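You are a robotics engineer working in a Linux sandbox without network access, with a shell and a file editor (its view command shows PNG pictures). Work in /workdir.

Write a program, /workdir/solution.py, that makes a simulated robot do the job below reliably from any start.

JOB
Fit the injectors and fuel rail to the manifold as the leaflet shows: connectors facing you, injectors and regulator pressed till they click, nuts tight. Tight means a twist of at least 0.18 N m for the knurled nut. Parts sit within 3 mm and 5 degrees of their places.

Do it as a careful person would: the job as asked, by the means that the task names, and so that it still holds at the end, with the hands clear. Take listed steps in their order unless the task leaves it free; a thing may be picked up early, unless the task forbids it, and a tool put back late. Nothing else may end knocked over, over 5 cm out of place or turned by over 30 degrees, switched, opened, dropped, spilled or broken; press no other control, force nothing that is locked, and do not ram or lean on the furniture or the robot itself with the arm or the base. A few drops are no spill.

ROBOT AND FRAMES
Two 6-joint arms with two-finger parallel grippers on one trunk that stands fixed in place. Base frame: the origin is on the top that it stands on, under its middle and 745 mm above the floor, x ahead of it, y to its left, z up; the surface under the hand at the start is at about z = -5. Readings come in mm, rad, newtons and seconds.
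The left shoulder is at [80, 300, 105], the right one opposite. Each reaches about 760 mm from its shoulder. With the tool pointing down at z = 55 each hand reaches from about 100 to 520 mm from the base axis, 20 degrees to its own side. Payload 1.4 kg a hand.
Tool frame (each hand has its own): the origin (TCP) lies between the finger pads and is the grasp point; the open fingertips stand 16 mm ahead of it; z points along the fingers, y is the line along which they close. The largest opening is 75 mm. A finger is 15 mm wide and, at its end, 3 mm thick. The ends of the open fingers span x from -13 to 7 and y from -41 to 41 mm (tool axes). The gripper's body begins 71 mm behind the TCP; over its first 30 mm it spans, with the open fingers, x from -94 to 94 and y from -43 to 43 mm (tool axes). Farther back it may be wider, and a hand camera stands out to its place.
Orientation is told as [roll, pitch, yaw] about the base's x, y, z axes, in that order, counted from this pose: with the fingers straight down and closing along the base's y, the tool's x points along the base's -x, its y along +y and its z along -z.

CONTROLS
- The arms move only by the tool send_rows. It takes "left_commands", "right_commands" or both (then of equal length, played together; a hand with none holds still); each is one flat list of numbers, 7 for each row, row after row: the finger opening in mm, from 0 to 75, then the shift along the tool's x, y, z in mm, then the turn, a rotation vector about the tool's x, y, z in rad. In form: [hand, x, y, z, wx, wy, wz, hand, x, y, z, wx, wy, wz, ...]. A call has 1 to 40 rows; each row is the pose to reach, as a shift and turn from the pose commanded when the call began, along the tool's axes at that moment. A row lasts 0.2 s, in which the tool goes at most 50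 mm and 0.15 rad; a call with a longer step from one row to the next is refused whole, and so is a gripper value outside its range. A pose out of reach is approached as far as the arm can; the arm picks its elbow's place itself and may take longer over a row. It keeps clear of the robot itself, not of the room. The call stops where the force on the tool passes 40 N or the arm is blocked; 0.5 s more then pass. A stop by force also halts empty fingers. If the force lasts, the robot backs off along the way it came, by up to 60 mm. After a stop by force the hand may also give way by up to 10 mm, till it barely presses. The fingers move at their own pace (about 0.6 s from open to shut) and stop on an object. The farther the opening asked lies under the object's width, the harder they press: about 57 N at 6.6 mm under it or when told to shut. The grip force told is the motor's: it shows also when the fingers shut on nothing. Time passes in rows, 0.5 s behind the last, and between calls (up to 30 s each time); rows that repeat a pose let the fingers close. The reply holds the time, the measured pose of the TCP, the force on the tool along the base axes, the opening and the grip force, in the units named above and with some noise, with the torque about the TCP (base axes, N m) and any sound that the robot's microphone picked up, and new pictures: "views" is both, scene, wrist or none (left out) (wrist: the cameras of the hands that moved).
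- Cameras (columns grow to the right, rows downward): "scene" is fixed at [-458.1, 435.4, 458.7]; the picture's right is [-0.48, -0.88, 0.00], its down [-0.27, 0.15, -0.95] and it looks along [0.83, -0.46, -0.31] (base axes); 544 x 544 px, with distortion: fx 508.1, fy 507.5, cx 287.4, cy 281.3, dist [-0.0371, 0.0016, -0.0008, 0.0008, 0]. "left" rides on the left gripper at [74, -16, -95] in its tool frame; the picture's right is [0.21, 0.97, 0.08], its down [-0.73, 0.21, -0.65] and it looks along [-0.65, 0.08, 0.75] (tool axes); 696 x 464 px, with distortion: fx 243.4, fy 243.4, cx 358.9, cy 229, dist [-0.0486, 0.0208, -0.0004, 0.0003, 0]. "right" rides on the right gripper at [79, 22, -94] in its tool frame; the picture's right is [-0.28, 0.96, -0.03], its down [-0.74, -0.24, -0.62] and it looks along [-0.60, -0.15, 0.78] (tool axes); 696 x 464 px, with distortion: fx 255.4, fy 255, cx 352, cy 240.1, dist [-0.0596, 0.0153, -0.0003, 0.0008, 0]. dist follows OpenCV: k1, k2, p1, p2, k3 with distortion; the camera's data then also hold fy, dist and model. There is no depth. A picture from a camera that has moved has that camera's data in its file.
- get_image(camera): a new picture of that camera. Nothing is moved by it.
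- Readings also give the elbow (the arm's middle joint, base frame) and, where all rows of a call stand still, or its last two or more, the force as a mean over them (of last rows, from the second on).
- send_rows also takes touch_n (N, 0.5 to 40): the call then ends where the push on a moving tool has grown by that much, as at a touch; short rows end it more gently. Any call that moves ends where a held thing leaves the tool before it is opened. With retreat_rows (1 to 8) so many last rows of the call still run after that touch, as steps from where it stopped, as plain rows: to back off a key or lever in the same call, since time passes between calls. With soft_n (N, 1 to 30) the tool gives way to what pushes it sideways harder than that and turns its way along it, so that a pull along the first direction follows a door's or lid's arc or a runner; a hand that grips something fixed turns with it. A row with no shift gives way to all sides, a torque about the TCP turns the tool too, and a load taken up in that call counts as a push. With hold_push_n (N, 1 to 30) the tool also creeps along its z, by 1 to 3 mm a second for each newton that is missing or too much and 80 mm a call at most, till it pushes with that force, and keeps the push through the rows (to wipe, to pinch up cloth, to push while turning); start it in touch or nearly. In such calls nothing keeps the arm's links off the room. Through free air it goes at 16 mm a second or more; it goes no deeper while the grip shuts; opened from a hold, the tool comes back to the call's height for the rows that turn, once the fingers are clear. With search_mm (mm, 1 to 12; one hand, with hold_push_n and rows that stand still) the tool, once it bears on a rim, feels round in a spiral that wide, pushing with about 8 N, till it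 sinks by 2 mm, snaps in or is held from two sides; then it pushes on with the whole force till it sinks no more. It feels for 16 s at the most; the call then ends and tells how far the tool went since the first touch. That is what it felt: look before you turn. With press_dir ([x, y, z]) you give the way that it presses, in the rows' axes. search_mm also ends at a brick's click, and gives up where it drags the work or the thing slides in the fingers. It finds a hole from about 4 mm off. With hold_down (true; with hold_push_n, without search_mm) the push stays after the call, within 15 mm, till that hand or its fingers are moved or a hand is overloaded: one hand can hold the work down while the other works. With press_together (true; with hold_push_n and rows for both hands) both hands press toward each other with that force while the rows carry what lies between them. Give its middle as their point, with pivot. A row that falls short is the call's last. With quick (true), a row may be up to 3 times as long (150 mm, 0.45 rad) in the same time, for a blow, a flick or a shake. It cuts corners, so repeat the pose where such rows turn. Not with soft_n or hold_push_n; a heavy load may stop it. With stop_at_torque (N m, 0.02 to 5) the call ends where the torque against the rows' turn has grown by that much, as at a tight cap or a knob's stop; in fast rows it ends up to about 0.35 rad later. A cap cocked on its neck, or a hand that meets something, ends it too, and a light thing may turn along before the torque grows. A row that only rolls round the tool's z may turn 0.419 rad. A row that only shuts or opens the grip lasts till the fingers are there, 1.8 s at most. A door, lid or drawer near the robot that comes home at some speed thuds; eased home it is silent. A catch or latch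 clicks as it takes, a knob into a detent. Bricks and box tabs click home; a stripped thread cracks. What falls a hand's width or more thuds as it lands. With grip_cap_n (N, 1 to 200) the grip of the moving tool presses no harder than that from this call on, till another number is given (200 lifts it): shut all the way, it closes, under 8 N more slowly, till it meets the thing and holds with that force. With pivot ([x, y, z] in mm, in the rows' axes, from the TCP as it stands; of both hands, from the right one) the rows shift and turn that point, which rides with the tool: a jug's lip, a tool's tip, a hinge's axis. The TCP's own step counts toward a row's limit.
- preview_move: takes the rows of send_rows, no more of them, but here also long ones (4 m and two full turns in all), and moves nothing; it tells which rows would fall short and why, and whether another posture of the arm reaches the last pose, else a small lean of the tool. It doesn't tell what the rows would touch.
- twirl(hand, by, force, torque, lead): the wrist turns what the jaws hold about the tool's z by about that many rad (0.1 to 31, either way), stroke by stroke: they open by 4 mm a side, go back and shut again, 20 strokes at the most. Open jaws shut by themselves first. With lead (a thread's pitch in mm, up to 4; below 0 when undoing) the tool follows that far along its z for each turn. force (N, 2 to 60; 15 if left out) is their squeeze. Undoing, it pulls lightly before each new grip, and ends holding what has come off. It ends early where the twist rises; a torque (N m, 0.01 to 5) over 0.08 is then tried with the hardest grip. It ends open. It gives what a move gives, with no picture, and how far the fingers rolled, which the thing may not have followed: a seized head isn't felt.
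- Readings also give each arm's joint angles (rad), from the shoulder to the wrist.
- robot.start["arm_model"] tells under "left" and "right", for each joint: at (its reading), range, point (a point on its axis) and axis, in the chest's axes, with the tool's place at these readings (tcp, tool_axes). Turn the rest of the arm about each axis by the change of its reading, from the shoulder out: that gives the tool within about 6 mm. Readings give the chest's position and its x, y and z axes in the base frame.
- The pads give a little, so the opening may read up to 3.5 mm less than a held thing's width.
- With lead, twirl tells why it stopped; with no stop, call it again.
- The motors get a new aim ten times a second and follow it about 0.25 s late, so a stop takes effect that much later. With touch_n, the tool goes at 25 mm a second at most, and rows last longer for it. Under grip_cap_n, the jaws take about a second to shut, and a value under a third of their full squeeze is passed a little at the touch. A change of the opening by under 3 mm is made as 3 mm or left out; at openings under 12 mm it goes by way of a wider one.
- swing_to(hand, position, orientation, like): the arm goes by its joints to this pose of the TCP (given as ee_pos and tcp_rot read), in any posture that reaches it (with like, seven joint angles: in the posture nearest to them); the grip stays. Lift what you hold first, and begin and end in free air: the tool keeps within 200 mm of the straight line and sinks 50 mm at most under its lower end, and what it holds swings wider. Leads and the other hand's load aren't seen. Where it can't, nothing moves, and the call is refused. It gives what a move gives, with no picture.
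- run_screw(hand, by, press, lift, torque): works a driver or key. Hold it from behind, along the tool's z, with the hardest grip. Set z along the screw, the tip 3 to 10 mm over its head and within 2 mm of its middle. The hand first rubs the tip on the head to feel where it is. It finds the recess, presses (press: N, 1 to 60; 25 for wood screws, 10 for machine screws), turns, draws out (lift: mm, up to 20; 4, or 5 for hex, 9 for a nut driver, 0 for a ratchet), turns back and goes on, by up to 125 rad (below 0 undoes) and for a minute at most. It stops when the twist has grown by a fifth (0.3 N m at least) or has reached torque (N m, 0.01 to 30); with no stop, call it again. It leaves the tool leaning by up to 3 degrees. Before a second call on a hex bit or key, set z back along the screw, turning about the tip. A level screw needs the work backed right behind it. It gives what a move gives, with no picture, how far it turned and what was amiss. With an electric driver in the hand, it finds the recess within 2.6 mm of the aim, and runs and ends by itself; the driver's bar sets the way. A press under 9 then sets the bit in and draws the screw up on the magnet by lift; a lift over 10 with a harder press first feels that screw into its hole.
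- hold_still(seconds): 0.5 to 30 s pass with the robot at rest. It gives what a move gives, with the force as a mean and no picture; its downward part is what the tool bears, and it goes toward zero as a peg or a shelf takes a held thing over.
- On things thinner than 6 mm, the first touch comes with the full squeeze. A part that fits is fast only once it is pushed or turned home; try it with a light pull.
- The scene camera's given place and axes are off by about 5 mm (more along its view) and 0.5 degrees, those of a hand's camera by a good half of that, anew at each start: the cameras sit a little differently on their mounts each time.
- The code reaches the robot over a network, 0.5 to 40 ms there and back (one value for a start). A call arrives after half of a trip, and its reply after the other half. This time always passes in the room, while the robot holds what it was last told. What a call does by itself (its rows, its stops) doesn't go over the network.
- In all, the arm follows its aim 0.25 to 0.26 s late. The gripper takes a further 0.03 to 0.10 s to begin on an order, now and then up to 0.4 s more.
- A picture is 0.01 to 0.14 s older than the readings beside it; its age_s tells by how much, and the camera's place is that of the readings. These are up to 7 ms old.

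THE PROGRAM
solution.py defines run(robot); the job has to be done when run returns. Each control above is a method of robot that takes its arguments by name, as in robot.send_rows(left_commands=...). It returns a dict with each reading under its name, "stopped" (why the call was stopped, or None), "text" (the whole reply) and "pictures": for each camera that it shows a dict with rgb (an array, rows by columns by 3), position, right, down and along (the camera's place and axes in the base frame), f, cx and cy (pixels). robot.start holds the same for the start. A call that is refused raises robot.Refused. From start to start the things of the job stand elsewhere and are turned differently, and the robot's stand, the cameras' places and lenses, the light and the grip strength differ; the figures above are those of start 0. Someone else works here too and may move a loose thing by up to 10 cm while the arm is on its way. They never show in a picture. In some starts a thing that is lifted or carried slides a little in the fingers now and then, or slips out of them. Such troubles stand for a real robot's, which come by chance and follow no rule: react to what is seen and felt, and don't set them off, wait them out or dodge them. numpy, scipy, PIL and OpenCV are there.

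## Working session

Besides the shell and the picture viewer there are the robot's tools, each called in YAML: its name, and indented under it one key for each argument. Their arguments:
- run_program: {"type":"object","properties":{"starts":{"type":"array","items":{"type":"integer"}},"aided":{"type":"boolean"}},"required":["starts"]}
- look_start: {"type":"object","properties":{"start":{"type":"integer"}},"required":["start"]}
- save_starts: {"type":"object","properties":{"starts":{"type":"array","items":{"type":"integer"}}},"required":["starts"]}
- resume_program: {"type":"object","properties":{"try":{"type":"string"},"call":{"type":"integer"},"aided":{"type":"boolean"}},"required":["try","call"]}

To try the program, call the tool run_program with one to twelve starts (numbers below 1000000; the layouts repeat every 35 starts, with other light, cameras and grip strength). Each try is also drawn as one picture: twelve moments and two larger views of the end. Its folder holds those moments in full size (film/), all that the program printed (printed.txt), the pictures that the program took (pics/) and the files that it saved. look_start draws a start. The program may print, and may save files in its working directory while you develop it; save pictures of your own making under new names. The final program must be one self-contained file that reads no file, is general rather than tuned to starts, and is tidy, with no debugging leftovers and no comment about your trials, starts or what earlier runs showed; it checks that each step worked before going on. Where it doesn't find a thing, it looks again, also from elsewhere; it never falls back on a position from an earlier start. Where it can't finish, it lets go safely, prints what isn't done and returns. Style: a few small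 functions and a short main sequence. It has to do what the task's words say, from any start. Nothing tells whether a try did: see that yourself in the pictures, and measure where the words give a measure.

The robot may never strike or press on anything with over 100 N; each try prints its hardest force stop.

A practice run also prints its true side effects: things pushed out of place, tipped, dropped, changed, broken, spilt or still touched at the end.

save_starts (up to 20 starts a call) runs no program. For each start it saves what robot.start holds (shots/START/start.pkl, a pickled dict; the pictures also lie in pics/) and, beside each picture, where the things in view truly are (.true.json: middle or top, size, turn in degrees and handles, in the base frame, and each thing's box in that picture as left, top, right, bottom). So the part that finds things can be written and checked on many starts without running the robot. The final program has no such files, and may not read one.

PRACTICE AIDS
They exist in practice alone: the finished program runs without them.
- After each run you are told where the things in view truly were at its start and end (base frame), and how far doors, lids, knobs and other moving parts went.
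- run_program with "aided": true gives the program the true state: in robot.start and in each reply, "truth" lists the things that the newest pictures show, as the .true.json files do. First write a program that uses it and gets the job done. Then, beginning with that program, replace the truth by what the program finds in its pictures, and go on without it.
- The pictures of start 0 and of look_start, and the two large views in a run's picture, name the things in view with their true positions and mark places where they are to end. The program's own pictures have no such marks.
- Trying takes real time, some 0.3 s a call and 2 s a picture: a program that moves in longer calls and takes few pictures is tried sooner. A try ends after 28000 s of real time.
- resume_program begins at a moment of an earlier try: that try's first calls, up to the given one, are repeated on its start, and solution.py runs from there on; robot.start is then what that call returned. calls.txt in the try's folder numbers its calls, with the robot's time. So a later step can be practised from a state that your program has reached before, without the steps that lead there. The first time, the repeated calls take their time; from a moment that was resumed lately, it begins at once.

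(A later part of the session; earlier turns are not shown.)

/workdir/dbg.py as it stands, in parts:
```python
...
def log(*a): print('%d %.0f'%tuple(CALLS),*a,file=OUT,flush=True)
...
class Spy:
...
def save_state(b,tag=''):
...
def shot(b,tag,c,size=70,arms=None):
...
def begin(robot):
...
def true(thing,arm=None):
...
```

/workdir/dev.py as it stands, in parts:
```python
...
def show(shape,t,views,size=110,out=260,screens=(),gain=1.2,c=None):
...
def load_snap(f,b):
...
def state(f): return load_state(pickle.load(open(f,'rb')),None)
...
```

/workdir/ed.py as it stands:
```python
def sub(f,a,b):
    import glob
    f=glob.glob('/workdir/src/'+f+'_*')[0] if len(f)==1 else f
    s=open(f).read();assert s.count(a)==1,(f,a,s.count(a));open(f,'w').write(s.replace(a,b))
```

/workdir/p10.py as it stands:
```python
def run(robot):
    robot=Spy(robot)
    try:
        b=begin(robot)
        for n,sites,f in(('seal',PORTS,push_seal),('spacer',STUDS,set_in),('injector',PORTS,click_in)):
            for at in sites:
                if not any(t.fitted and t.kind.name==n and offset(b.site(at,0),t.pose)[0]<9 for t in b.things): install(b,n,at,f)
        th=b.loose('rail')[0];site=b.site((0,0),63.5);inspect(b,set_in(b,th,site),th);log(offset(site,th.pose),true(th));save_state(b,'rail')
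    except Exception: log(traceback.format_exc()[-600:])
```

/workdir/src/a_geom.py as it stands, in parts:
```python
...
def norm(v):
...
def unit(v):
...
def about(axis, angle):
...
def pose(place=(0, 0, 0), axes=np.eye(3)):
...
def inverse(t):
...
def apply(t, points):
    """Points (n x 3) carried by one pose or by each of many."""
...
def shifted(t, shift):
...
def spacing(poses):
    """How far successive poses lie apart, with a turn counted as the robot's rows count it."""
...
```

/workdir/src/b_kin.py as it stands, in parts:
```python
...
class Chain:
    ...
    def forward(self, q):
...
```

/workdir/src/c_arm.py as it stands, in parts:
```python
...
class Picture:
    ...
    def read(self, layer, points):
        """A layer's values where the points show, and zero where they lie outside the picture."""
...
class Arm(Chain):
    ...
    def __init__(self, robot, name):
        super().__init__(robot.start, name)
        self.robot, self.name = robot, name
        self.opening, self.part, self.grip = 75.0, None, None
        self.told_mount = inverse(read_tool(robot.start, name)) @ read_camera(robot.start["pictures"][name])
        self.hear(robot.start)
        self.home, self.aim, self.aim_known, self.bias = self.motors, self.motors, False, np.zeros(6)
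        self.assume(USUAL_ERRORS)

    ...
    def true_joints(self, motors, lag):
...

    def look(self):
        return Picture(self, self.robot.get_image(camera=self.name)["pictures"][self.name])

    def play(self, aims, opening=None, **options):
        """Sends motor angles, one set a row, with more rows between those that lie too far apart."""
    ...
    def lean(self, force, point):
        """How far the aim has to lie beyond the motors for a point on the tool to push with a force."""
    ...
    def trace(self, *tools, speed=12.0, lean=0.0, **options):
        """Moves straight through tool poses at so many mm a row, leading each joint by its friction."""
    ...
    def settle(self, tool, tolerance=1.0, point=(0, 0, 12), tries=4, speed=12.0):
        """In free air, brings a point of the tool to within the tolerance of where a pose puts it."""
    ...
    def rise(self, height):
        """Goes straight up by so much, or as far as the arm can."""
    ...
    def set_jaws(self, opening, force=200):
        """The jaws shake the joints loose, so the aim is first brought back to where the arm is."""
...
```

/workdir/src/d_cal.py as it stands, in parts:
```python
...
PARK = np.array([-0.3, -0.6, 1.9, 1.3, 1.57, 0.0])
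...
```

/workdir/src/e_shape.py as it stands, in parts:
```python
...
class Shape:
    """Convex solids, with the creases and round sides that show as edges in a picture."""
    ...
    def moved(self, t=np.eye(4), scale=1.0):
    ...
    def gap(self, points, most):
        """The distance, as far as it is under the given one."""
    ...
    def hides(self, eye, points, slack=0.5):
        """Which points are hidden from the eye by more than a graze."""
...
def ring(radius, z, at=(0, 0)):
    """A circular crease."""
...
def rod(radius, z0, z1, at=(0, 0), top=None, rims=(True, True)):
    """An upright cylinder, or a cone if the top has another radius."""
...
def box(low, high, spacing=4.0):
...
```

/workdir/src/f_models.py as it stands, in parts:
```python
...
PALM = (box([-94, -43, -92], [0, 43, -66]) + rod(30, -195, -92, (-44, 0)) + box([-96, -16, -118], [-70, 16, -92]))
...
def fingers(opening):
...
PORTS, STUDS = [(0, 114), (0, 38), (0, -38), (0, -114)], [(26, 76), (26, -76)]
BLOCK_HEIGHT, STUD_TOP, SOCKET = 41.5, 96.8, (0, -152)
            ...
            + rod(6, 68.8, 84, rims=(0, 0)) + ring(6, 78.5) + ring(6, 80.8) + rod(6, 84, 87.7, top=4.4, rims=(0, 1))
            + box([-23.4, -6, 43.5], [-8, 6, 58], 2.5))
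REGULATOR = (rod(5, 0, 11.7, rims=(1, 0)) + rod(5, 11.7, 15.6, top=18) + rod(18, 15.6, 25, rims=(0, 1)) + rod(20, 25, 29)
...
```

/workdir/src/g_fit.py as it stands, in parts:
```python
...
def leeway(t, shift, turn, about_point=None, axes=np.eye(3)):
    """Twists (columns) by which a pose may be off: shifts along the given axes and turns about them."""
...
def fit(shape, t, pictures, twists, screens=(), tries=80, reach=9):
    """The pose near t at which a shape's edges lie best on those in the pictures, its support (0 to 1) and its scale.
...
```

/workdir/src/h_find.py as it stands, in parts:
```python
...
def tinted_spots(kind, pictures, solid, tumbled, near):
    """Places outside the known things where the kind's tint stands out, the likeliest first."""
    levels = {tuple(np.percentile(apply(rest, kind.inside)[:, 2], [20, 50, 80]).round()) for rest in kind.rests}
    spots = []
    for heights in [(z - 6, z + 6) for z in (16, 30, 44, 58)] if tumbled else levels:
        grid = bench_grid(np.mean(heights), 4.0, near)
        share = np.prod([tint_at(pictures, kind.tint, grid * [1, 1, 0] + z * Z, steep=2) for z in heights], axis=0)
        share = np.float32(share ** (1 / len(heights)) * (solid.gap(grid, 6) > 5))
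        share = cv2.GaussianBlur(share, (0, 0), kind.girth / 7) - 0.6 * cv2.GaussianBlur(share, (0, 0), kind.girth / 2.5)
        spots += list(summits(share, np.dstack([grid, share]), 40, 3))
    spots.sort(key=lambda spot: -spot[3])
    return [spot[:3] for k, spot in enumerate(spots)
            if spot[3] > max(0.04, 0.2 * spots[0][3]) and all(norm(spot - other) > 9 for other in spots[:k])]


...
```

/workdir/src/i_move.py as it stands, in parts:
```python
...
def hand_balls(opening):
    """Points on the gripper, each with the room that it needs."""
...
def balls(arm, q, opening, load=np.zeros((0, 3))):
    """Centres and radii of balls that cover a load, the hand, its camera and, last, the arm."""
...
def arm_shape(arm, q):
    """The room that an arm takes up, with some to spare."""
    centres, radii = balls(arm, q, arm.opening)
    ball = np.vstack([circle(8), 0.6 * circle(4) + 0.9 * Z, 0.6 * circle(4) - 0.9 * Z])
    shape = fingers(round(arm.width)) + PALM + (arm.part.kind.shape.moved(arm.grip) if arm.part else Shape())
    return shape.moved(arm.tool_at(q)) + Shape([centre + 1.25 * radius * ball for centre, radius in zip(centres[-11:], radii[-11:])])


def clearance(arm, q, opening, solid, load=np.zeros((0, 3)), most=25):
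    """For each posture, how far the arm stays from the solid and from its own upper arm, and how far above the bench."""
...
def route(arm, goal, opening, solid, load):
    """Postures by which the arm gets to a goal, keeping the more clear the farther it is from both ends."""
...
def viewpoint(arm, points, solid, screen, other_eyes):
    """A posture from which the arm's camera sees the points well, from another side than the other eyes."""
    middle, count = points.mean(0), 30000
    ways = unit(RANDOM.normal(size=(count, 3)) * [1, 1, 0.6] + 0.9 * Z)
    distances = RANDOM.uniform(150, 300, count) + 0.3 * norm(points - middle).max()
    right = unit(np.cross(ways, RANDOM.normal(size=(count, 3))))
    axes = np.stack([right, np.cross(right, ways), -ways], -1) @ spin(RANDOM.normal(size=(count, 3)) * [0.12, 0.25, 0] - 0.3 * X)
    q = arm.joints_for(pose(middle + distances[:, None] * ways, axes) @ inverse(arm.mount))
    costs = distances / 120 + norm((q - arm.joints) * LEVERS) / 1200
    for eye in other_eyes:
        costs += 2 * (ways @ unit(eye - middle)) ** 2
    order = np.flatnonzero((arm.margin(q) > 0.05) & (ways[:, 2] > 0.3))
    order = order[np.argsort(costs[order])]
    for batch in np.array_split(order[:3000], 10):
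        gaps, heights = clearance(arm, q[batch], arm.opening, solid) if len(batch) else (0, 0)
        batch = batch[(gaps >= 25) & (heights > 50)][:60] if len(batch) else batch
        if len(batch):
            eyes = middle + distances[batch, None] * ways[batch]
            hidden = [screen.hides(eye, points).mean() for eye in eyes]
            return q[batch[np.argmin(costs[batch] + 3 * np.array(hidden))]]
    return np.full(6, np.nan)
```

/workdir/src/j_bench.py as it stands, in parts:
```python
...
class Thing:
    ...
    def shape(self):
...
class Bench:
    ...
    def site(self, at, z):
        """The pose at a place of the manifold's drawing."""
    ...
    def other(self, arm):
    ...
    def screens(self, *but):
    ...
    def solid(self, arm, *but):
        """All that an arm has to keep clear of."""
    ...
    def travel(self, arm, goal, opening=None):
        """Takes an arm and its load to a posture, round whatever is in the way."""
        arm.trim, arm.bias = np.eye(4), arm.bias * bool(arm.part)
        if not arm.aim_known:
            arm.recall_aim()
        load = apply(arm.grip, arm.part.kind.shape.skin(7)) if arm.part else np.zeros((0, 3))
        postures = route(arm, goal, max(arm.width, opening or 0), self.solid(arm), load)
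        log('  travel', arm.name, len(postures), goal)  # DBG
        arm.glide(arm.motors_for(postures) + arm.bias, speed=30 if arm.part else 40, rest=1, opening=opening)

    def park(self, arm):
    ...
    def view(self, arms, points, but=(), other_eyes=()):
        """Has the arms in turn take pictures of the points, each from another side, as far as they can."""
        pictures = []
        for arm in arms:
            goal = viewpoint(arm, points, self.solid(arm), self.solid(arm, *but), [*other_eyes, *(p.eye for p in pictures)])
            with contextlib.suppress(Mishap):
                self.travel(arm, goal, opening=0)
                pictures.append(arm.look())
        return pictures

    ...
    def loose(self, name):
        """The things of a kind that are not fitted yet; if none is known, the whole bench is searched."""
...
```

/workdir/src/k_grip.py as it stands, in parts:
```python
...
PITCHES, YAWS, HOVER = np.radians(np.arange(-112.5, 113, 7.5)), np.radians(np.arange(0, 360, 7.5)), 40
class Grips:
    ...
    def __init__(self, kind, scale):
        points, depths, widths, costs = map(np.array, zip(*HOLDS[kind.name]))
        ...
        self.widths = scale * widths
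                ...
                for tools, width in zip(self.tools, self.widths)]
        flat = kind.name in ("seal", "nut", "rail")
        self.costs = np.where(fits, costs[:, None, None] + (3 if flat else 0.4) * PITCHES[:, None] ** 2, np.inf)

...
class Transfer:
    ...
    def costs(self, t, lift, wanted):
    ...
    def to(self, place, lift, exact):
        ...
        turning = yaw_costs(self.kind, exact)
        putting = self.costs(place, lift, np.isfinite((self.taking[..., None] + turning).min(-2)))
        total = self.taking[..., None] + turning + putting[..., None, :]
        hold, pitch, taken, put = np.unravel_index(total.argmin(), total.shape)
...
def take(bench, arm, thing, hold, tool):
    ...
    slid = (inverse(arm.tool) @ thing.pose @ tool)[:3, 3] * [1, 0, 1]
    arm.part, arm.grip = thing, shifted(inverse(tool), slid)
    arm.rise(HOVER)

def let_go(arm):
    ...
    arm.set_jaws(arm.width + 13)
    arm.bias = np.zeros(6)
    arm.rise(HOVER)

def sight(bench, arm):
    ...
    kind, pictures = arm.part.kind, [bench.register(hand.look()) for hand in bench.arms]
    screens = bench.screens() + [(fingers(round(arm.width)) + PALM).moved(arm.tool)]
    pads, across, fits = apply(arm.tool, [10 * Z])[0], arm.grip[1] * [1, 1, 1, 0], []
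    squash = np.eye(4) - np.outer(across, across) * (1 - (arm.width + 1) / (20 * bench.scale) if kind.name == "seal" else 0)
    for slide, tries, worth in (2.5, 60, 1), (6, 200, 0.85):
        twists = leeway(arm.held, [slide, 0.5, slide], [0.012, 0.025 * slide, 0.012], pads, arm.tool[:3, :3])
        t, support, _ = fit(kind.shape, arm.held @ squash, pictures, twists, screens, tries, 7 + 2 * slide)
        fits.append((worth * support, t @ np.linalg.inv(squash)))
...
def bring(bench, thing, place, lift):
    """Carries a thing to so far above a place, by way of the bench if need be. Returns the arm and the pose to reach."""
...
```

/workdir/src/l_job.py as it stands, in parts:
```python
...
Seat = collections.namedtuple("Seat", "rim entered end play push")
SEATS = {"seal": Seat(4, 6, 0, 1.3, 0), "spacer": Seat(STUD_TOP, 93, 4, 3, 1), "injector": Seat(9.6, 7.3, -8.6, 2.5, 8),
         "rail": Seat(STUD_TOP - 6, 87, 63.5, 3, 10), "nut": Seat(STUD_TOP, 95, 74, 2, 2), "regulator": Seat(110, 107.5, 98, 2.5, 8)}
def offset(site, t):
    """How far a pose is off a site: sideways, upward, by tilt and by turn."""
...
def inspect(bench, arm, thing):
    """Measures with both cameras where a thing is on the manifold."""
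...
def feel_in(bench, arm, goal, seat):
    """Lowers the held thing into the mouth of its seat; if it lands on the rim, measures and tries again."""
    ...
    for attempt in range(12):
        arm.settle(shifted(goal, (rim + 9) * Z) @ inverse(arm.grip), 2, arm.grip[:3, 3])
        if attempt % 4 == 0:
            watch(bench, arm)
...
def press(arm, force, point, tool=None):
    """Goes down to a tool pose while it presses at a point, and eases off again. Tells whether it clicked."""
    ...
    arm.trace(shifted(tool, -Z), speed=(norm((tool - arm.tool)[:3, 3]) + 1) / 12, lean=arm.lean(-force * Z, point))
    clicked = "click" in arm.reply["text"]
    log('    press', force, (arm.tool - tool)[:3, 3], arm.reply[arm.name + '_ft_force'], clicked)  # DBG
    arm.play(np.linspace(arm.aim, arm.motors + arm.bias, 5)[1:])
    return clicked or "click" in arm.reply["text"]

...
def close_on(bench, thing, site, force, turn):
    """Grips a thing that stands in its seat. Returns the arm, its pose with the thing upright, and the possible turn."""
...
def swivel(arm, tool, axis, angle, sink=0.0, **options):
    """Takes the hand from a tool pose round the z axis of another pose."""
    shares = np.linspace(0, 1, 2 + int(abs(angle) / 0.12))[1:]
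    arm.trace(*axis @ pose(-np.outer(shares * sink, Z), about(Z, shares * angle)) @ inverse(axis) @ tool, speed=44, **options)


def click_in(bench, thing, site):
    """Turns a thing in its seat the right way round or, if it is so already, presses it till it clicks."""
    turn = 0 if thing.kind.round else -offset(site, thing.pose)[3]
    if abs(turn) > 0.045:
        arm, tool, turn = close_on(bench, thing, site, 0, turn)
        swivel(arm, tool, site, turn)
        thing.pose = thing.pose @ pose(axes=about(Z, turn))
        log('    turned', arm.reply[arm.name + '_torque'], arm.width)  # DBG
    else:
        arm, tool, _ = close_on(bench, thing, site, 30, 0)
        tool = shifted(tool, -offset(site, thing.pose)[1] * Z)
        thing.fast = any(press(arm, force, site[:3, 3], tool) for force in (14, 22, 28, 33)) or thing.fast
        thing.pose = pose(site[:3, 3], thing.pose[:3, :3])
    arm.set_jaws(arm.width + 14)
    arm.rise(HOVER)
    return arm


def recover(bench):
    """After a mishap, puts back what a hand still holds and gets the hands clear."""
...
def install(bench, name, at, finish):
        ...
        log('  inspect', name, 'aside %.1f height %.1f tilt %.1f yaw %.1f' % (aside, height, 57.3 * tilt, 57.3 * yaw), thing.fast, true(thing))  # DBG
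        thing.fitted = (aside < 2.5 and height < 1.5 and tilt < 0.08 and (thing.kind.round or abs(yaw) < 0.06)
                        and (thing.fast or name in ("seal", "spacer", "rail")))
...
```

View /workdir/v/a.png

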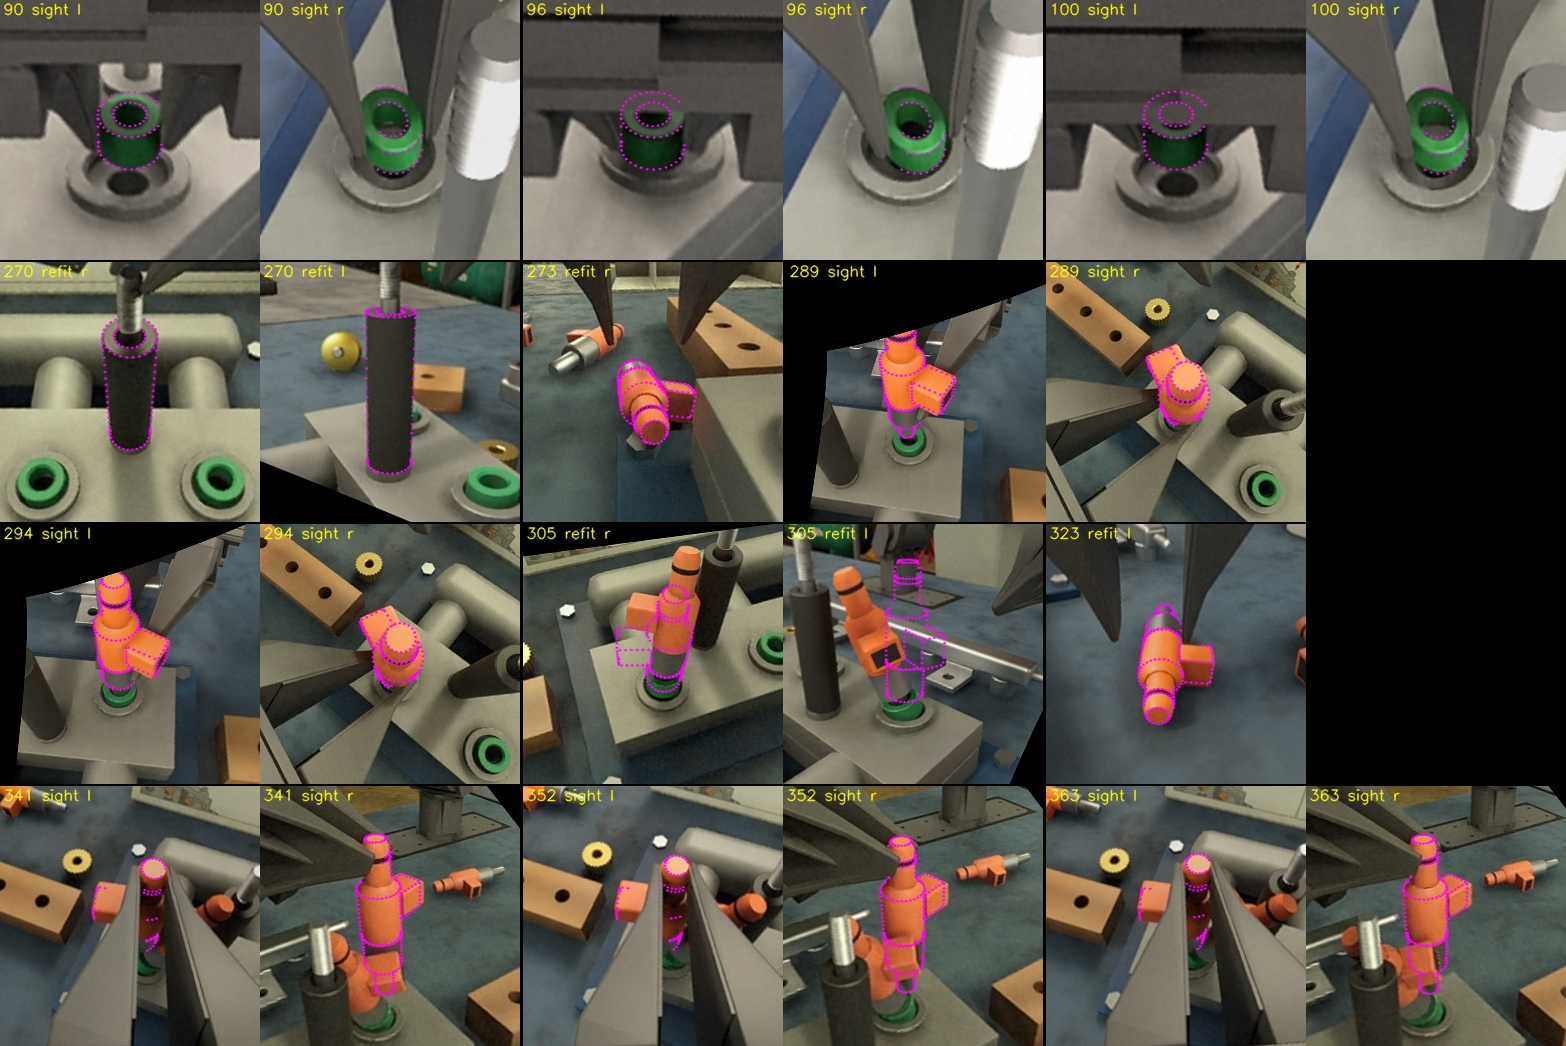

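```bash
cd /workdir && sed -n '205,208p;247,250p' runs/025_start3/calls.txt | cut -c1-250; cat > e5.py <<'E'
from dev import *
for f,i in(('0205',0),('0247',1)):
    b=state(f'runs/025_start3/s/{f}_state.pkl');a=b.arms[i];o=b.other(a);q=np.linspace(a.joints,a.true_joints(PARK,0),18)
    print(a.reply[a.name+'_ft_force'],o.reply[o.name+'_ft_force'],o.reply[o.name+'_torque'])
    print(clearance(a,q,0,arm_shape(o,o.joints),most=150)[0].round(),clearance(a,q,0,sum(b.screens(),Shape()),most=150)[0].round(),spacing(a.forward(q)).sum()/40)
E
python3 e5.py
```

```text
205 334.6 s get_image
206 337.1 s send_rows
207 337.8 s send_rows
208 338.7 s send_rows
247 397.1 s get_image
248 399.6 s send_rows
249 400.4 s send_rows
250 401.3 s send_rows
[-1.1, 5.6, -2.4] [0.0, 0.5, 0.6] [0.01, 0.05, -0.01]
[ 49.  68.  87. 107. 125. 136. 128. 121. 113. 106.  98.  91.  84.  77.  71.  64.  58.  53.] [ -3.  13.  33.  49.  76.  92. 111. 121. 113. 106.  98.  91.  84.  77.  71.  64.  58.  53.] 10.548748367201274
[-3.5, 17.9, 0.6] [0.4, 1.4, 1.3] [0.01, 0.03, -0.04]
[ 29.  39.  49.  58.  67.  76.  82.  76.  78.  83.  88.  93. 103. 102.  88.  75.  63.  54.] [ -3.   9.  26.  45.  60.  76.  96. 115. 134. 138. 139. 131. 116. 102.  88.  75.  63.  54.] 13.125959036799681
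```

```bash
cd /workdir && cat > e6.py <<'E'
from dev import *
ims=[]
for d,fs in(('025_start3',('0354','0436','0521')),('025_start13',('0722',))):
  for f in fs:
    b=state(f'runs/{d}/s/{f}_state.pkl');k,t,P=load_snap(f'runs/{d}/s/{f}_refit.pkl',b);ims+=show(k.shape,t,P,75,380,(),c=apply(t,[[-5,0,52]])[0])
cv2.imwrite('v/a.png',np.vstack([np.hstack(ims[:4]),np.hstack(ims[4:])]))
E
python3 e6.py
```

```text
(no output)
```

View /workdir/v/a.png

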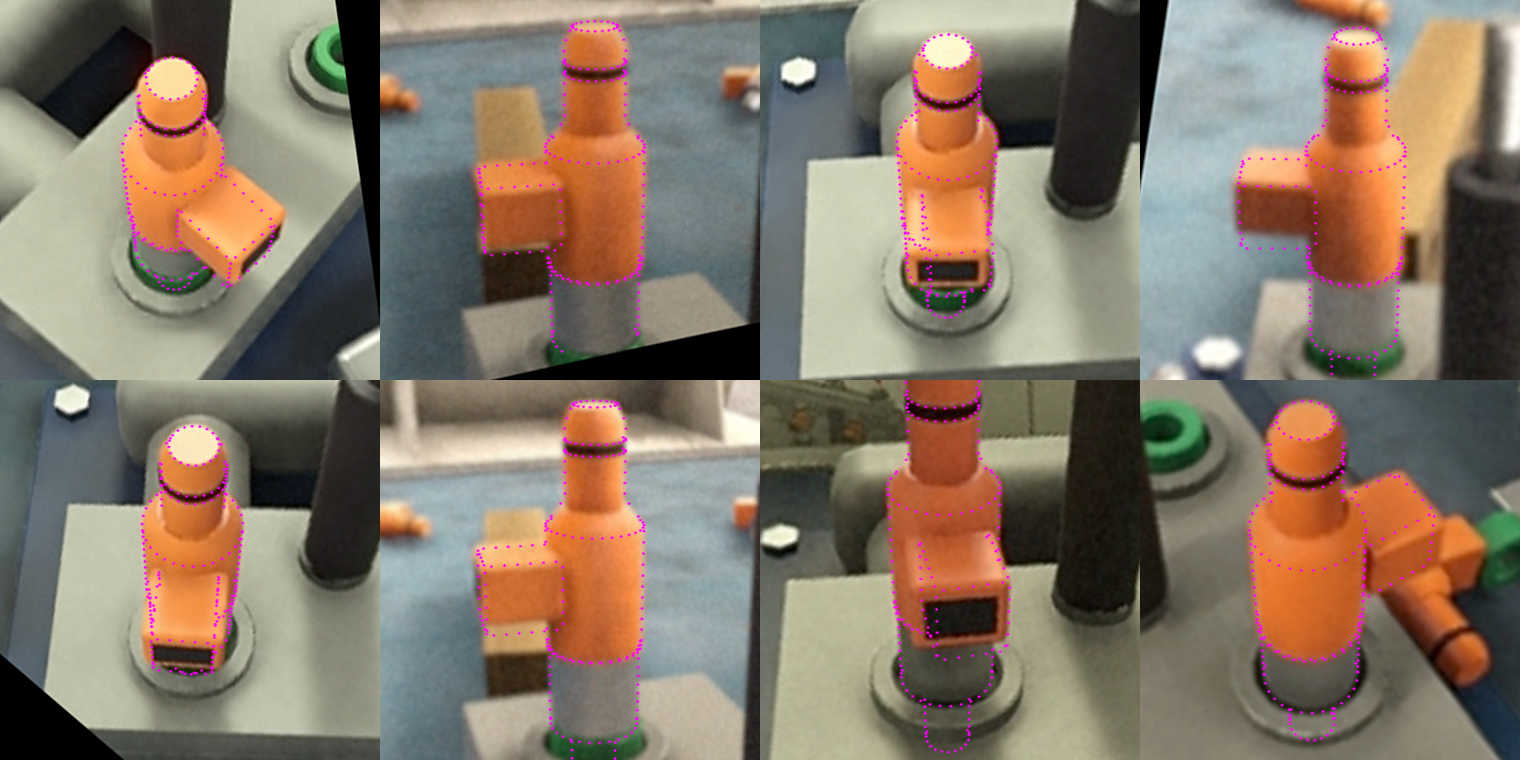

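```bash
cd /workdir && cat > e7.py <<'E'
from dev import *
D=[]
for d,lo in(('025_start3',280),('025_start13',570)):
  for f in sorted(glob.glob(f'runs/{d}/s/*_refit.pkl')):
    if int(f[-14:-10])>lo and os.path.exists(f.replace('refit','state')):
        b=state(f.replace('refit','state'));k,t,P=load_snap(f,b)
        if k.name=='injector': D.append([b,t,P])
D=D[:14:2]+D[14::2]
BODY=(rod(9.5, 18.5, 37) + rod(10, 37, 63.4) + rod(10, 63.4, 68.8, top=6, rims=(0, 0))+ rod(6, 68.8, 84, rims=(0, 0)) + ring(6, 78.5) + ring(6, 80.8) + rod(6, 84, 87.7, top=4.4, rims=(0, 1)))
def mk(p): return BODY+box([-p[0],-p[1],p[2]],[-6,p[1],p[3]],2.5)+box([-p[7],-p[4],p[5]],[-20,p[4],p[6]],2.5)
def ev(p,tries=0):
    S=mk(p);r=[]
    for e in D:
        b,t,P=e;t2,s,_=fit(S.moved(scale=b.scale),t,P,b.kinds['injector'].leeway(t,1.5,True),(),tries,6);r.append(s)
        if tries: e[1]=t2
    return np.mean(r)
p=np.array([23.4,7.5,45.3,58,5.6,47.5,55.5,23.6]);best=ev(p,40)
for step in(.5,.25):
    for i in range(8):
        for sg in(1,-1):
            while True:
                q=p.copy();q[i]+=sg*step;v=ev(q)
                if v<=best: break
                best,p=v,q
    best=ev(p,40);print(best,p,np.array([offset(e[0].manifold,e[1])[3]*57.3 for e in D]).round(1))
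E
timeout 560 python3 e7.py
```

```text
0.5217533400413006 [23.9  7.5 46.8 58.5  6.1 47.5 55.5 23.6] [-59.1  -5.    3.6  -3.6  -6.2  -2.1   0.1  -3.9   1.5  -2.7   0.7  -4.4  -0.9]
0.5305662908535396 [23.9   7.75 46.8  58.5   5.85 47.5  55.5  23.6 ] [-59.3  -5.1   3.5  -3.7  -6.4  -2.2   0.1  -4.3   1.2  -2.6   0.6  -4.3  -0.9]
```

```bash
cd /workdir && python3 - <<'E'
from ed import sub
sub('f','''            + box([-23.4, -6, 43.5], [-8, 6, 58], 2.5))''','''            + box([-23.6, -7.7, 46.4], [-6, 7.7, 58.4], 2.5) + Shape(creases=box([-23.8, -5.8, 48.1], [-20, 5.8, 56], 2.5).creases))''')
sub('j','''        postures = route(arm, goal, max(arm.width, opening or 0), self.solid(arm), load)''','''        postures = route(arm, goal, arm.width, self.solid(arm), load)''')
sub('j','''rest=1, opening=opening)
''','''rest=1)
        if opening and abs(opening - arm.width) > 2:
            arm.play([arm.aim], opening)
''')
sub('j',"self.travel(arm, goal, opening=0)","self.travel(arm, goal)")
sub('i',"clearance(arm, q[batch], arm.opening, solid)","clearance(arm, q[batch], arm.width, solid)")
sub('i',"balls(arm, q, arm.opening)","balls(arm, q, arm.width)")
sub('i',"screen.hides(eye, points).mean()","screen.hides(eye, np.vstack([points, points + 12 * unit(points - middle)])).mean()")
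sub('i',"3 * np.array(hidden)","5 * np.array(hidden)")
sub('h',"for z in (16, 30, 44, 58)] if tumbled","for z in range(16, 60 if near is None else 115, 14)] if tumbled")
sub('c',"self.opening, self.part, self.grip = 75.0, None, None","self.opening, self.part, self.grip, self.first_grip = 75.0, None, None, None")
sub('k',"    arm.part, arm.grip = thing, shifted(inverse(tool), slid)\n","    arm.part = thing\n    arm.grip = arm.first_grip = shifted(inverse(tool), slid)\n")
sub('k','''    arm.bias = np.zeros(6)
    arm.rise(HOVER)''','''    arm.bias = np.zeros(6)
    arm.rise(60)''')
sub('k',"(fingers(round(arm.width)) + PALM).moved(arm.tool)]","(fingers(round(arm.width)) + PALM + PALM.moved(pose([-3, 0, 6]))).moved(arm.tool)]")
sub('k',"    pads, across, fits = apply(arm.tool, [10 * Z])[0], arm.grip[1] * [1, 1, 1, 0], []","    first, pads, across, fits = arm.tool @ arm.first_grip, apply(arm.tool, [10 * Z])[0], arm.first_grip[1] * [1, 1, 1, 0], []")
sub('k',"leeway(arm.held, [slide","leeway(first, [slide")
sub('k',"arm.held @ squash","first @ squash")
sub('k',"(6, 200, 0.85)","(6, 200, 0.75)")
sub('k','''        flat = kind.name in''','''        self.frees = np.array([kind.shape.gap(apply(shifted(tools, [[[10 * Z]], [[20 * Z]], [[35 * Z]]]), hand_balls(round(opening))[::3, :3]), 2)
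                               .min((0, -1)) > 1 for tools, opening in zip(self.tools, self.openings)])
        flat = kind.name in''')
sub('k','''        putting = self.costs(place, lift, np.isfinite((self.taking[..., None] + turning).min(-2)))
        total = self.taking[..., None] + turning + putting[..., None, :]''','''        taking = np.where(self.grips.frees | (place[2, 2] < 0.9), self.taking, np.inf)[..., None] + turning
        total = taking + self.costs(place, lift, np.isfinite(taking.min(-2)))[..., None, :]''')
sub('l','''        arm.settle(shifted(goal, (rim + 9) * Z) @ inverse(arm.grip), 2, arm.grip[:3, 3])
''','''        if arm.settle(shifted(goal, (rim + 9) * Z) @ inverse(arm.grip), 2, arm.grip[:3, 3]) > 5:
            break
''')
sub('l','''    clicked = "click" in arm.reply["text"]''','''    clicked = arm.heard_click()''')
sub('l','''clicked or "click" in arm.reply["text"]''','''clicked or arm.heard_click()''')
sub('c','''    def look(self):''','''    def heard_click(self):
        return any(sound in self.reply["text"] for sound in ("snap", "click"))

    def look(self):''')
sub('l','Seat(4, 6, 0, 1.3, 0)','Seat(4, 6, 0, 1.6, 0)')
s=open('src/l_job.py').read();a=s.index('def click_in(');b=s.index('def recover(')
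s=s[:a]+'''def click_in(bench, thing, site):
    """Turns a thing in its seat the right way round, and then presses it till it clicks."""
    _, height, _, yaw = offset(site, thing.pose)
    wanted, home = 0 if thing.kind.round or abs(yaw) < 0.03 else -yaw, thing.fast and height < 1.5
    arm, tool, turn = close_on(bench, thing, site, 0 if home else 28, wanted)
    if turn:
        tool = swivel(arm, tool, site, turn)
        thing.pose = thing.pose @ pose(axes=about(Z, turn))
    if turn == wanted and not home:
        thing.fast = any(press(arm, force, site[:3, 3], shifted(tool, -height * Z)) for force in (15, 22, 28, 34)) or thing.fast
        thing.pose = shifted(thing.pose, -height * Z)
    arm.set_jaws(arm.width + 14)
    arm.rise(HOVER)
    return arm


'''+s[b:]
s=s.replace('''    arm.trace(*axis @ pose(-np.outer(shares * sink, Z), about(Z, shares * angle)) @ inverse(axis) @ tool, speed=44, **options)
''','''    tools = axis @ pose(-np.outer(shares * sink, Z), about(Z, shares * angle)) @ inverse(axis) @ tool
    arm.trace(*tools, speed=44, **options)
    return tools[-1]
''').replace("aside < 2.5 and height < 1.5 and tilt < 0.08 and (thing.kind.round or abs(yaw) < 0.06)","aside < 2.5 and abs(height) < 1.5 and tilt < 0.07 and (thing.kind.round or abs(yaw) < 0.045)")
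s=s.replace("-8.6","-8.8")
open('src/l_job.py','w').write(s)
E
python3 build.py p10.py
```

```text
1686 lines
```

run_program:
  starts: [3,13,4]
  aided: true

```text
start 3: the program ran to its end; ended at 912 s after 612 calls; force stops 0; side effects: none; picture: runs/026_start3/film.png
truly, at the start (base frame, mm): injector seal middle [496.0, 181.0, 0.0], turned 42.0 degrees; injector seal middle [313.0, 237.0, 0.0], turned 61.0 degrees; injector seal middle [155.0, 363.0, 0.0], turned 7.0 degrees; injector seal middle [568.0, 234.0, 0.0], turned 5.0 degrees; fuel rail middle [297.0, -23.0, 19.0], turned -118.0 degrees; rail spacer middle [181.0, -243.0, 26.0], turned 171.0 degrees; rail spacer middle [335.0, -210.0, 26.0], turned -171.0 degrees; orange injector middle [410.0, 450.0, 4.0], turned 41.0 degrees; orange injector middle [268.0, 318.0, 4.0], turned -71.0 degrees; orange injector middle [324.0, 208.0, 4.0], turned -84.0 degrees; orange injector middle [615.0, 360.0, 4.0], turned 136.0 degrees; knurled nut middle [427.0, -317.0, 2.0], turned 8.0 degrees; knurled nut middle [156.0, -186.0, 2.0], turned -130.0 degrees; injector stand middle [432.0, 246.0, 14.0], turned -107.0 degrees; leaflet middle [640.0, -39.0, 134.0], turned -93.0 degrees
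truly, at the end (base frame, mm): injector seal middle [399.0, 102.0, 40.0], turned 9.0 degrees; injector seal middle [391.0, 29.0, 40.0], turned -175.0 degrees; injector seal middle [375.0, -116.0, 40.0], turned -141.0 degrees; injector seal middle [383.0, -43.0, 40.0], turned 108.0 degrees; fuel rail middle [399.0, -12.0, 119.0], turned -96.0 degrees; rail spacer middle [403.0, -83.0, 71.0], turned -157.0 degrees; rail spacer middle [420.0, 62.0, 71.0], turned -117.0 degrees; orange injector middle [367.0, -115.0, 68.0], turned -96.0 degrees; orange injector middle [384.0, 30.0, 68.0], turned -97.0 degrees; orange injector middle [392.0, 103.0, 68.0], turned -96.0 degrees; orange injector middle [376.0, -43.0, 68.0], turned -98.0 degrees; knurled nut middle [427.0, -317.0, 2.0], turned 8.0 degrees; leaflet middle [640.0, -39.0, 134.0], turned -93.0 degrees; injector stand middle [432.0, 246.0, 14.0], turned -107.0 degrees; regulator stand middle [258.0, -217.0, 4.0], turned -55.0 degrees

start 13: the program ran to its end; ended at 428 s after 256 calls; force stops 0; side effects: none; picture: runs/026_start13/film.png
truly, at the start (base frame, mm): injector seal middle [324.0, 308.0, 5.0], turned 28.0 degrees; injector seal middle [136.0, -44.0, 5.0], turned 81.0 degrees; injector seal middle [456.0, -406.0, 5.0], turned -29.0 degrees; injector seal middle [280.0, 364.0, 5.0], turned -162.0 degrees; fuel rail middle [254.0, -126.0, 25.0], turned -89.0 degrees; rail spacer middle [186.0, -394.0, 35.0], turned 23.0 degrees; rail spacer middle [358.0, -335.0, 35.0], turned 32.0 degrees; orange injector middle [335.0, 89.0, 12.0], turned 38.0 degrees; orange injector middle [218.0, 224.0, 10.0], turned -7.0 degrees; orange injector middle [289.0, 173.0, 10.0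], turned 154.0 degrees; orange injector middle [499.0, 193.0, 10.0], turned 180.0 degrees; knurled nut middle [448.0, 102.0, 8.0], turned -79.0 degrees; knurled nut middle [306.0, -237.0, 8.0], turned 62.0 degrees; pressure regulator middle [325.0, -474.0, 20.0], turned 166.0 degrees; injector stand middle [391.0, 169.0, 15.0], turned -89.0 degrees; regulator stand middle [282.0, -365.0, 11.0], turned -127.0 degrees
truly, at the end (base frame, mm): injector seal middle [381.0, -161.0, 59.0], turned 70.0 degrees; injector seal middle [371.0, 2.0, 50.0], turned -134.0 degrees; injector seal middle [371.0, -80.0, 50.0], turned -137.0 degrees; injector seal middle [375.0, -163.0, 53.0], turned 160.0 degrees; fuel rail middle [254.0, -126.0, 25.0], turned -89.0 degrees; rail spacer middle [186.0, -394.0, 35.0], turned 23.0 degrees; rail spacer middle [358.0, -335.0, 35.0], turned 32.0 degrees; orange injector middle [335.0, 89.0, 12.0], turned 38.0 degrees; orange injector middle [218.0, 224.0, 10.0], turned -7.0 degrees; orange injector middle [289.0, 173.0, 10.0], turned 154.0 degrees; orange injector middle [499.0, 193.0, 10.0], turned 180.0 degrees; knurled nut middle [448.0, 102.0, 8.0], turned -79.0 degrees; knurled nut middle [306.0, -237.0, 8.0], turned 62.0 degrees; pressure regulator middle [325.0, -474.0, 20.0], turned 166.0 degrees; leaflet middle [655.0, -119.0, 132.0], turned -89.0 degrees; injector stand middle [391.0, 169.0, 15.0], turned -89.0 degrees

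start 4: the program ran to its end; ended at 877 s after 546 calls; force stops 0; side effects: none; picture: runs/026_start4/film.png
truly, at the start (base frame, mm): injector seal middle [410.0, -310.0, -4.0], turned -164.0 degrees; injector seal middle [443.0, 121.0, -4.0], turned 47.0 degrees; injector seal middle [237.0, 34.0, -4.0], turned -133.0 degrees; fuel rail middle [206.0, -195.0, 13.0], turned -82.0 degrees; rail spacer middle [476.0, -285.0, 22.0], turned -92.0 degrees; rail spacer middle [434.0, -440.0, 22.0], turned 135.0 degrees; orange injector middle [538.0, 290.0, 0.0], turned 62.0 degrees; orange injector middle [261.0, -56.0, 0.0], turned -167.0 degrees; orange injector middle [107.0, 71.0, 0.0], turned -54.0 degrees; orange injector middle [448.0, 255.0, 0.0], turned 7.0 degrees; knurled nut middle [266.0, -481.0, -2.0], turned 91.0 degrees; pressure regulator middle [561.0, -364.0, 9.0], turned -20.0 degrees; regulator stand middle [363.0, -370.0, 19.0], turned 66.0 degrees; injector stand middle [323.0, 255.0, 4.0], turned -86.0 degrees; leaflet middle [632.0, 1.0, 131.0], turned -78.0 degrees; leaflet middle [392.0, 665.0, 131.0], turned -171.0 degrees
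truly, at the end (base frame, mm): injector seal middle [394.0, -121.0, 35.0], turned -99.0 degrees; injector seal middle [372.0, 20.0, 35.0], turned -132.0 degrees; injector seal middle [405.0, -191.0, 35.0], turned -33.0 degrees; injector seal middle [383.0, -50.0, 35.0], turned -179.0 degrees; fuel rail middle [206.0, -195.0, 13.0], turned -82.0 degrees; rail spacer middle [402.0, -11.0, 65.0], turned -155.0 degrees; rail spacer middle [423.0, -152.0, 65.0], turned -121.0 degrees; orange injector middle [538.0, 290.0, 0.0], turned 62.0 degrees; orange injector middle [364.0, 19.0, 63.0], turned -81.0 degrees; orange injector middle [123.0, 65.0, 0.0], turned -148.0 degrees; orange injector middle [376.0, -52.0, 63.0], turned -81.0 degrees; knurled nut middle [266.0, -481.0, -2.0], turned 91.0 degrees; pressure regulator middle [561.0, -364.0, 9.0], turned -20.0 degrees; regulator stand middle [363.0, -370.0, 19.0], turned 66.0 degrees; injector stand middle [323.0, 255.0, 4.0], turned -86.0 degrees
```

```bash
cd /workdir && for s in 3 13 4; do echo == $s; N=12 ./lg 026_start$s 'MISHAP|stopped|refused|Error|Mishap'; grep -c feel runs/026_start$s/out.txt; grep -v 'settle\|travel\|register' runs/026_start$s/out.txt | tail -n 9 | cut -c1-200; done
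```

```text
== 3
19
596 887     sight rail 0.44 1 [-0.7   0.18  0.06 -0.15 -0.19  0.05]
596 887 == state over rail cpu 94 real 747
601 892     sight rail 0.39 1 [ 0.97  0.63 -2.03  0.64  1.09  0.25]
601 892     feel [-0.81  0.05  3.03] -> [-0.99 -0.04 -8.85] seen [ -0.63  -0.79 -10.33] [1.6, 1.5, -2.3] [([399.0, -12.0, 134.0], 'tilt', 0, 'yaw', -96.0, [111.0, 157.0])]
601 892 == state in rail cpu 94 real 752
603 899     press 10 [-1.24 -0.57 -1.31] [1.2, 2.7, 8.1] False
612 912     refit rail 0.47 1.12 [ 0.94 -0.43 -0.31  0.1  -0.29  0.1 ]
612 912 (np.float64(0.44894255431535735), np.float64(0.32150380413303026), np.float64(0.015134129097329503), np.float64(-0.0012838121363829324)) [([399.0, -12.0, 119.0], 'tilt', 2, 'yaw', -96.0, [96.0
612 912 == state rail cpu 97 real 771
== 13
119 173 MISHAP the seal doesnt go in set_in
122 182 !! send_rows stopped in row 3 (left hand): the held thing left the tool
197 274 MISHAP the seal is not where it was put install
217 330 MISHAP the seal is gone bring
247 400 MISHAP no hand can take the seal bring
250 418 MISHAP no hand can take the seal bring
253 423 MISHAP no hand can take the seal bring
256 428 MISHAP no hand can take the seal bring
256 428 MISHAP no hand can take the seal bring
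256 428 MISHAP no hand can take the seal bring
256 428 MISHAP no hand can take the seal bring
256 428 MISHAP no hand can take the seal bring
7
256 428 MISHAP no hand can take the seal bring
256 428 Traceback (most recent call last):
  File "solution.py", line 1684, in run
    if not any(t.fitted and t.kind.name==n and offset(b.site(at,0),t.pose)[0]<9 for t in b.things): install(b,n,at,f)
                                                                                                    ~~~~~~~^^^^^^^^^^
  File "solution.py", line 1602, in install
    raise Mishap(f"a {name} could not be fitted")
<run_path>.Mishap: a seal could not be fitted

== 4
91 148 MISHAP the fingers missed the seal bring
215 338 MISHAP the left arm finds no free way travel
221 352 MISHAP the left arm finds no free way travel
424 677 MISHAP the left arm stopped: a row fell short glide
485 786 MISHAP no hand can take the injector bring
493 804 MISHAP the left arm stopped: a row fell short glide
498 809 MISHAP the left arm stopped: a row fell short glide
501 812 MISHAP no hand can take the injector bring
506 822 MISHAP the left arm stopped: a row fell short glide
509 825 MISHAP no hand can take the injector bring
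514 834 MISHAP the left arm stopped: a row fell short glide
519 839 MISHAP the left arm stopped: a row fell short glide
11
543 871 MISHAP no hand can take the injector bring
546 878 Traceback (most recent call last):
  File "solution.py", line 1684, in run
    if not any(t.fitted and t.kind.name==n and offset(b.site(at,0),t.pose)[0]<9 for t in b.things): install(b,n,at,f)
                                                                                                    ~~~~~~~^^^^^^^^^^
  File "solution.py", line 1602, in install
    raise Mishap(f"a {name} could not be fitted")
<run_path>.Mishap: a injector could not be fitted
```

```bash
cd /workdir && cat > p12.py <<'E'
def run(robot):
    robot=Spy(robot)
    try:
        b=begin(robot);site=b.site(STUDS[0],74);th=min(b.loose('nut'),key=lambda t:norm(t.middle-site[:3,3]))
        seat=Seat(STUD_TOP,98.5,74,1.5,2)
        arm,goal=bring(b,th,site,(seat.rim-seat.end)*b.scale+18);feel_in(b,arm,goal,seat)
        def rep(tag): shot(b,tag,apply(site,[22*Z])[0],70);log(tag,(arm.held-goal)[:3,3] if arm.part else '',arm.reply[arm.name+'_ft_force'],arm.reply[arm.name+'_torque'],true(th,arm))
        rep('on');save_state(b,'on')
        press(arm,3,goal[:3,3],shifted(arm.tool,-8*Z));rep('p3')
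        press(arm,5,goal[:3,3],shifted(arm.tool,-8*Z));rep('p5')
        let_go(arm);rep('free');inspect(b,arm,th);log(offset(site,th.pose));save_state(b,'free')
        for k in range(3):
            arm,tool,turn=close_on(b,th,site,0,-3.5);rep('gripped');swivel(arm,tool,site,turn,1,lean=arm.lean(-3*Z,site[:3,3]));rep('turned');arm.set_jaws(arm.width+12);arm.rise(30)
        inspect(b,arm,th);log(offset(site,th.pose));save_state(b,'turned')
    except Exception: log(traceback.format_exc()[-600:])
E
python3 build.py p12.py runs/026_start3/s/0612_state.pkl; A=85 N=22 W=150 ./lg 026_start13 'plan|feel|grip|sight|settle|MISH'; echo; A=80 N=9 W=150 ./lg 026_start4 'plan|grip|settle|refit|MISH';  A=200 N=6 W=150 ./lg 026_start4 'plan|travel|MISH'; A=415 N=14 W=250 ./lg 026_start4 'plan|MISH|!!'
```

```text
1692 lines
97 135 settle right 2 [-0.02 0.18 0.18] [-0.68 -0.85 -2.4 1.62 -1.03 2.46]
104 147 plan seal [324.23 309.18 4.78] direct 2.26 left hold 0 pitch -30 [371.3 -161.54 45.22]
109 158 settle left 1 [-0.58 -0.52 0.78] [0. 0. 0. 0. 0. 0.]
111 160 settle left 2 [-0.34 0.49 -0.4 ] [-0.06 1.64 0.65 -4.07 -1.07 0.28]
113 162 grip seal width 16.8 of 21.5 6.5 off [1.29 -0.04 -0.02]
119 173 settle left 4 [3.27 -1.05 4.77] [0.19 2.13 -0.58 4.21 2.9 1.48]
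119 173 MISHAP the seal doesnt go in set_in
126 190 plan seal [280.27 366.24 5.26] direct 2.26 left hold 0 pitch -30 [371.3 -161.54 45.22]
134 204 settle left 4 [2.24 0.9 2.09] [4.83 2.9 13.7 -5.36 4.51 2.19]
137 206 settle left 3 [-1.95 -2.04 -1.75] [-0.05 4.85 1.5 6.62 3.05 -0.67]
139 209 grip seal width 17.5 of 21.5 6.9 off [2.81 -1.23 0.43]
145 220 settle left 4 [-1.12 1.85 -1.65] [-0.25 1.91 -8.18 3.4 2.07 0.75]
149 225 sight seal 0.28 2 [2.64 0.21 -3.32 0.08 4.71 -0.01]
152 230 settle left 3 [-1. -1.68 -0.51] [-0.08 -1.64 -7.84 2.16 2.72 0.33]
155 231 sight seal 0.29 2 [-0.45 0.12 -0.31 -0.11 -0.73 0.08]
155 231 feel [-1. -1.68 2.99] -> [0.85 -1.13 1.51] seen [4.27 -0.94 2.28] [-1.7 0.7 2.1] [([380 -165 56] tilt 6 yaw 158 [49 63])]
158 233 settle left 2 [1.36 -0.85 -0.92] [3.15 -5.82 4.2 1.43 2.69 5.1 ]
160 233 sight seal 0.30 2 [-2.84 0.32 8.36 -0.06 12.1 -0.17]
163 241 settle left 3 [-0.35 -0.41 -0.63] [1.85 -7.73 5.13 -8.63 3.11 3.12]
166 242 sight seal 0.26 2 [2.32 -0.45 -9.34 0.02 -15.46 0.08]
166 242 feel [-0.55 -0.34 2.87] -> [0.42 -0.99 0.62] seen [-4.45 4.4 4.81] [-0.2 -1.1 3.2] [([370 -158 58] tilt 10 yaw 159 [50 65])]
171 248 settle left 4 [0.48 -1.03 -1.81] [-0.83 -1.9 -2.48 3.07 -0.14 -0.81]

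80 134 refit seal 0.80 1.33 [-0.55 1.24 0.06 -0.2 -0.08 0.88]
83 136 settle left 3 [-0.42 -0.09 -1.06] [-3.44 0.41 3.11 -7.97 -3.34 0.09]
86 139 settle left 3 [0.41 -0.28 -1.21] [-3.73 -5.74 0.62 -1.93 -3.01 0.85]
88 145 grip seal width 27.2 of 18.8 4.9 off [-0.39 0.93 1.35]
91 148 MISHAP the fingers missed the seal bring
94 152 plan seal [369.08 22.02 46.36] direct 1.88 left hold 0 pitch 0 [369.51 20.92 39.53]
97 154 refit seal 0.80 1.32 [-0.62 -1.27 0.26 -0.15 0.05 -1.32]
100 157 settle left 3 [0.14 0.29 -1.27] [-0.78 2.12 -6.93 1.19 -0.2 -0.82]
101 158 settle left 1 [-0.53 0.5 0.09] [-0.78 2.12 -6.93 1.19 -0.2 -0.82]
211 334 travel right 1 [0.64 0.39 1.47 1.22 1.53 -1.96]
213 335 travel left 2 [1.31 0.63 1.78 -0.19 2.51 -1.28]
215 338 MISHAP the left arm finds no free way travel
221 352 MISHAP the left arm finds no free way travel
227 363 travel left 2 [-0.32 -0.66 1.91 1.27 1.62 0.08]
228 372 travel right 1 [0.61 0.43 1.44 1.28 1.56 -1.51]
423 675 plan injector [120.94 79.82 9.42] direct 0.73 left hold 0 pitch 53 [380.58 -49.67 31.29]
424 677 !! send_rows None left hand out of reach approached as far as the arm can: row 6 (row 6: the arm would meet the robots body; short by 8 mm and 0.035 rad)
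424 677 MISHAP the left arm stopped: a row fell short glide
427 680 plan injector [443.34 244.43 10.45] direct 1.30 left hold 0 pitch 68 [380.58 -49.67 31.29]
477 770 !! send_rows None heard: snap
485 786 MISHAP no hand can take the injector bring
491 796 plan injector [120.94 79.82 9.42] direct 0.87 left hold 0 pitch 60 [391.63 -120.26 31.32]
493 804 !! send_rows None left hand out of reach approached as far as the arm can: row 13 (row 13: the arm would meet the robots body; short by 19 mm and 0.105 rad)
493 804 MISHAP the left arm stopped: a row fell short glide
496 807 plan injector [120.94 79.82 9.42] direct 0.87 left hold 0 pitch 60 [391.63 -120.26 31.32]
498 809 !! send_rows None left hand out of reach approached as far as the arm can: row 2 (row 2: the arm would meet the robots body; short by 12 mm and 0.035 rad)
498 809 MISHAP the left arm stopped: a row fell short glide
501 812 MISHAP no hand can take the injector bring
504 820 plan injector [120.94 79.82 9.42] direct 0.87 left hold 0 pitch 60 [391.63 -120.26 31.32]
```

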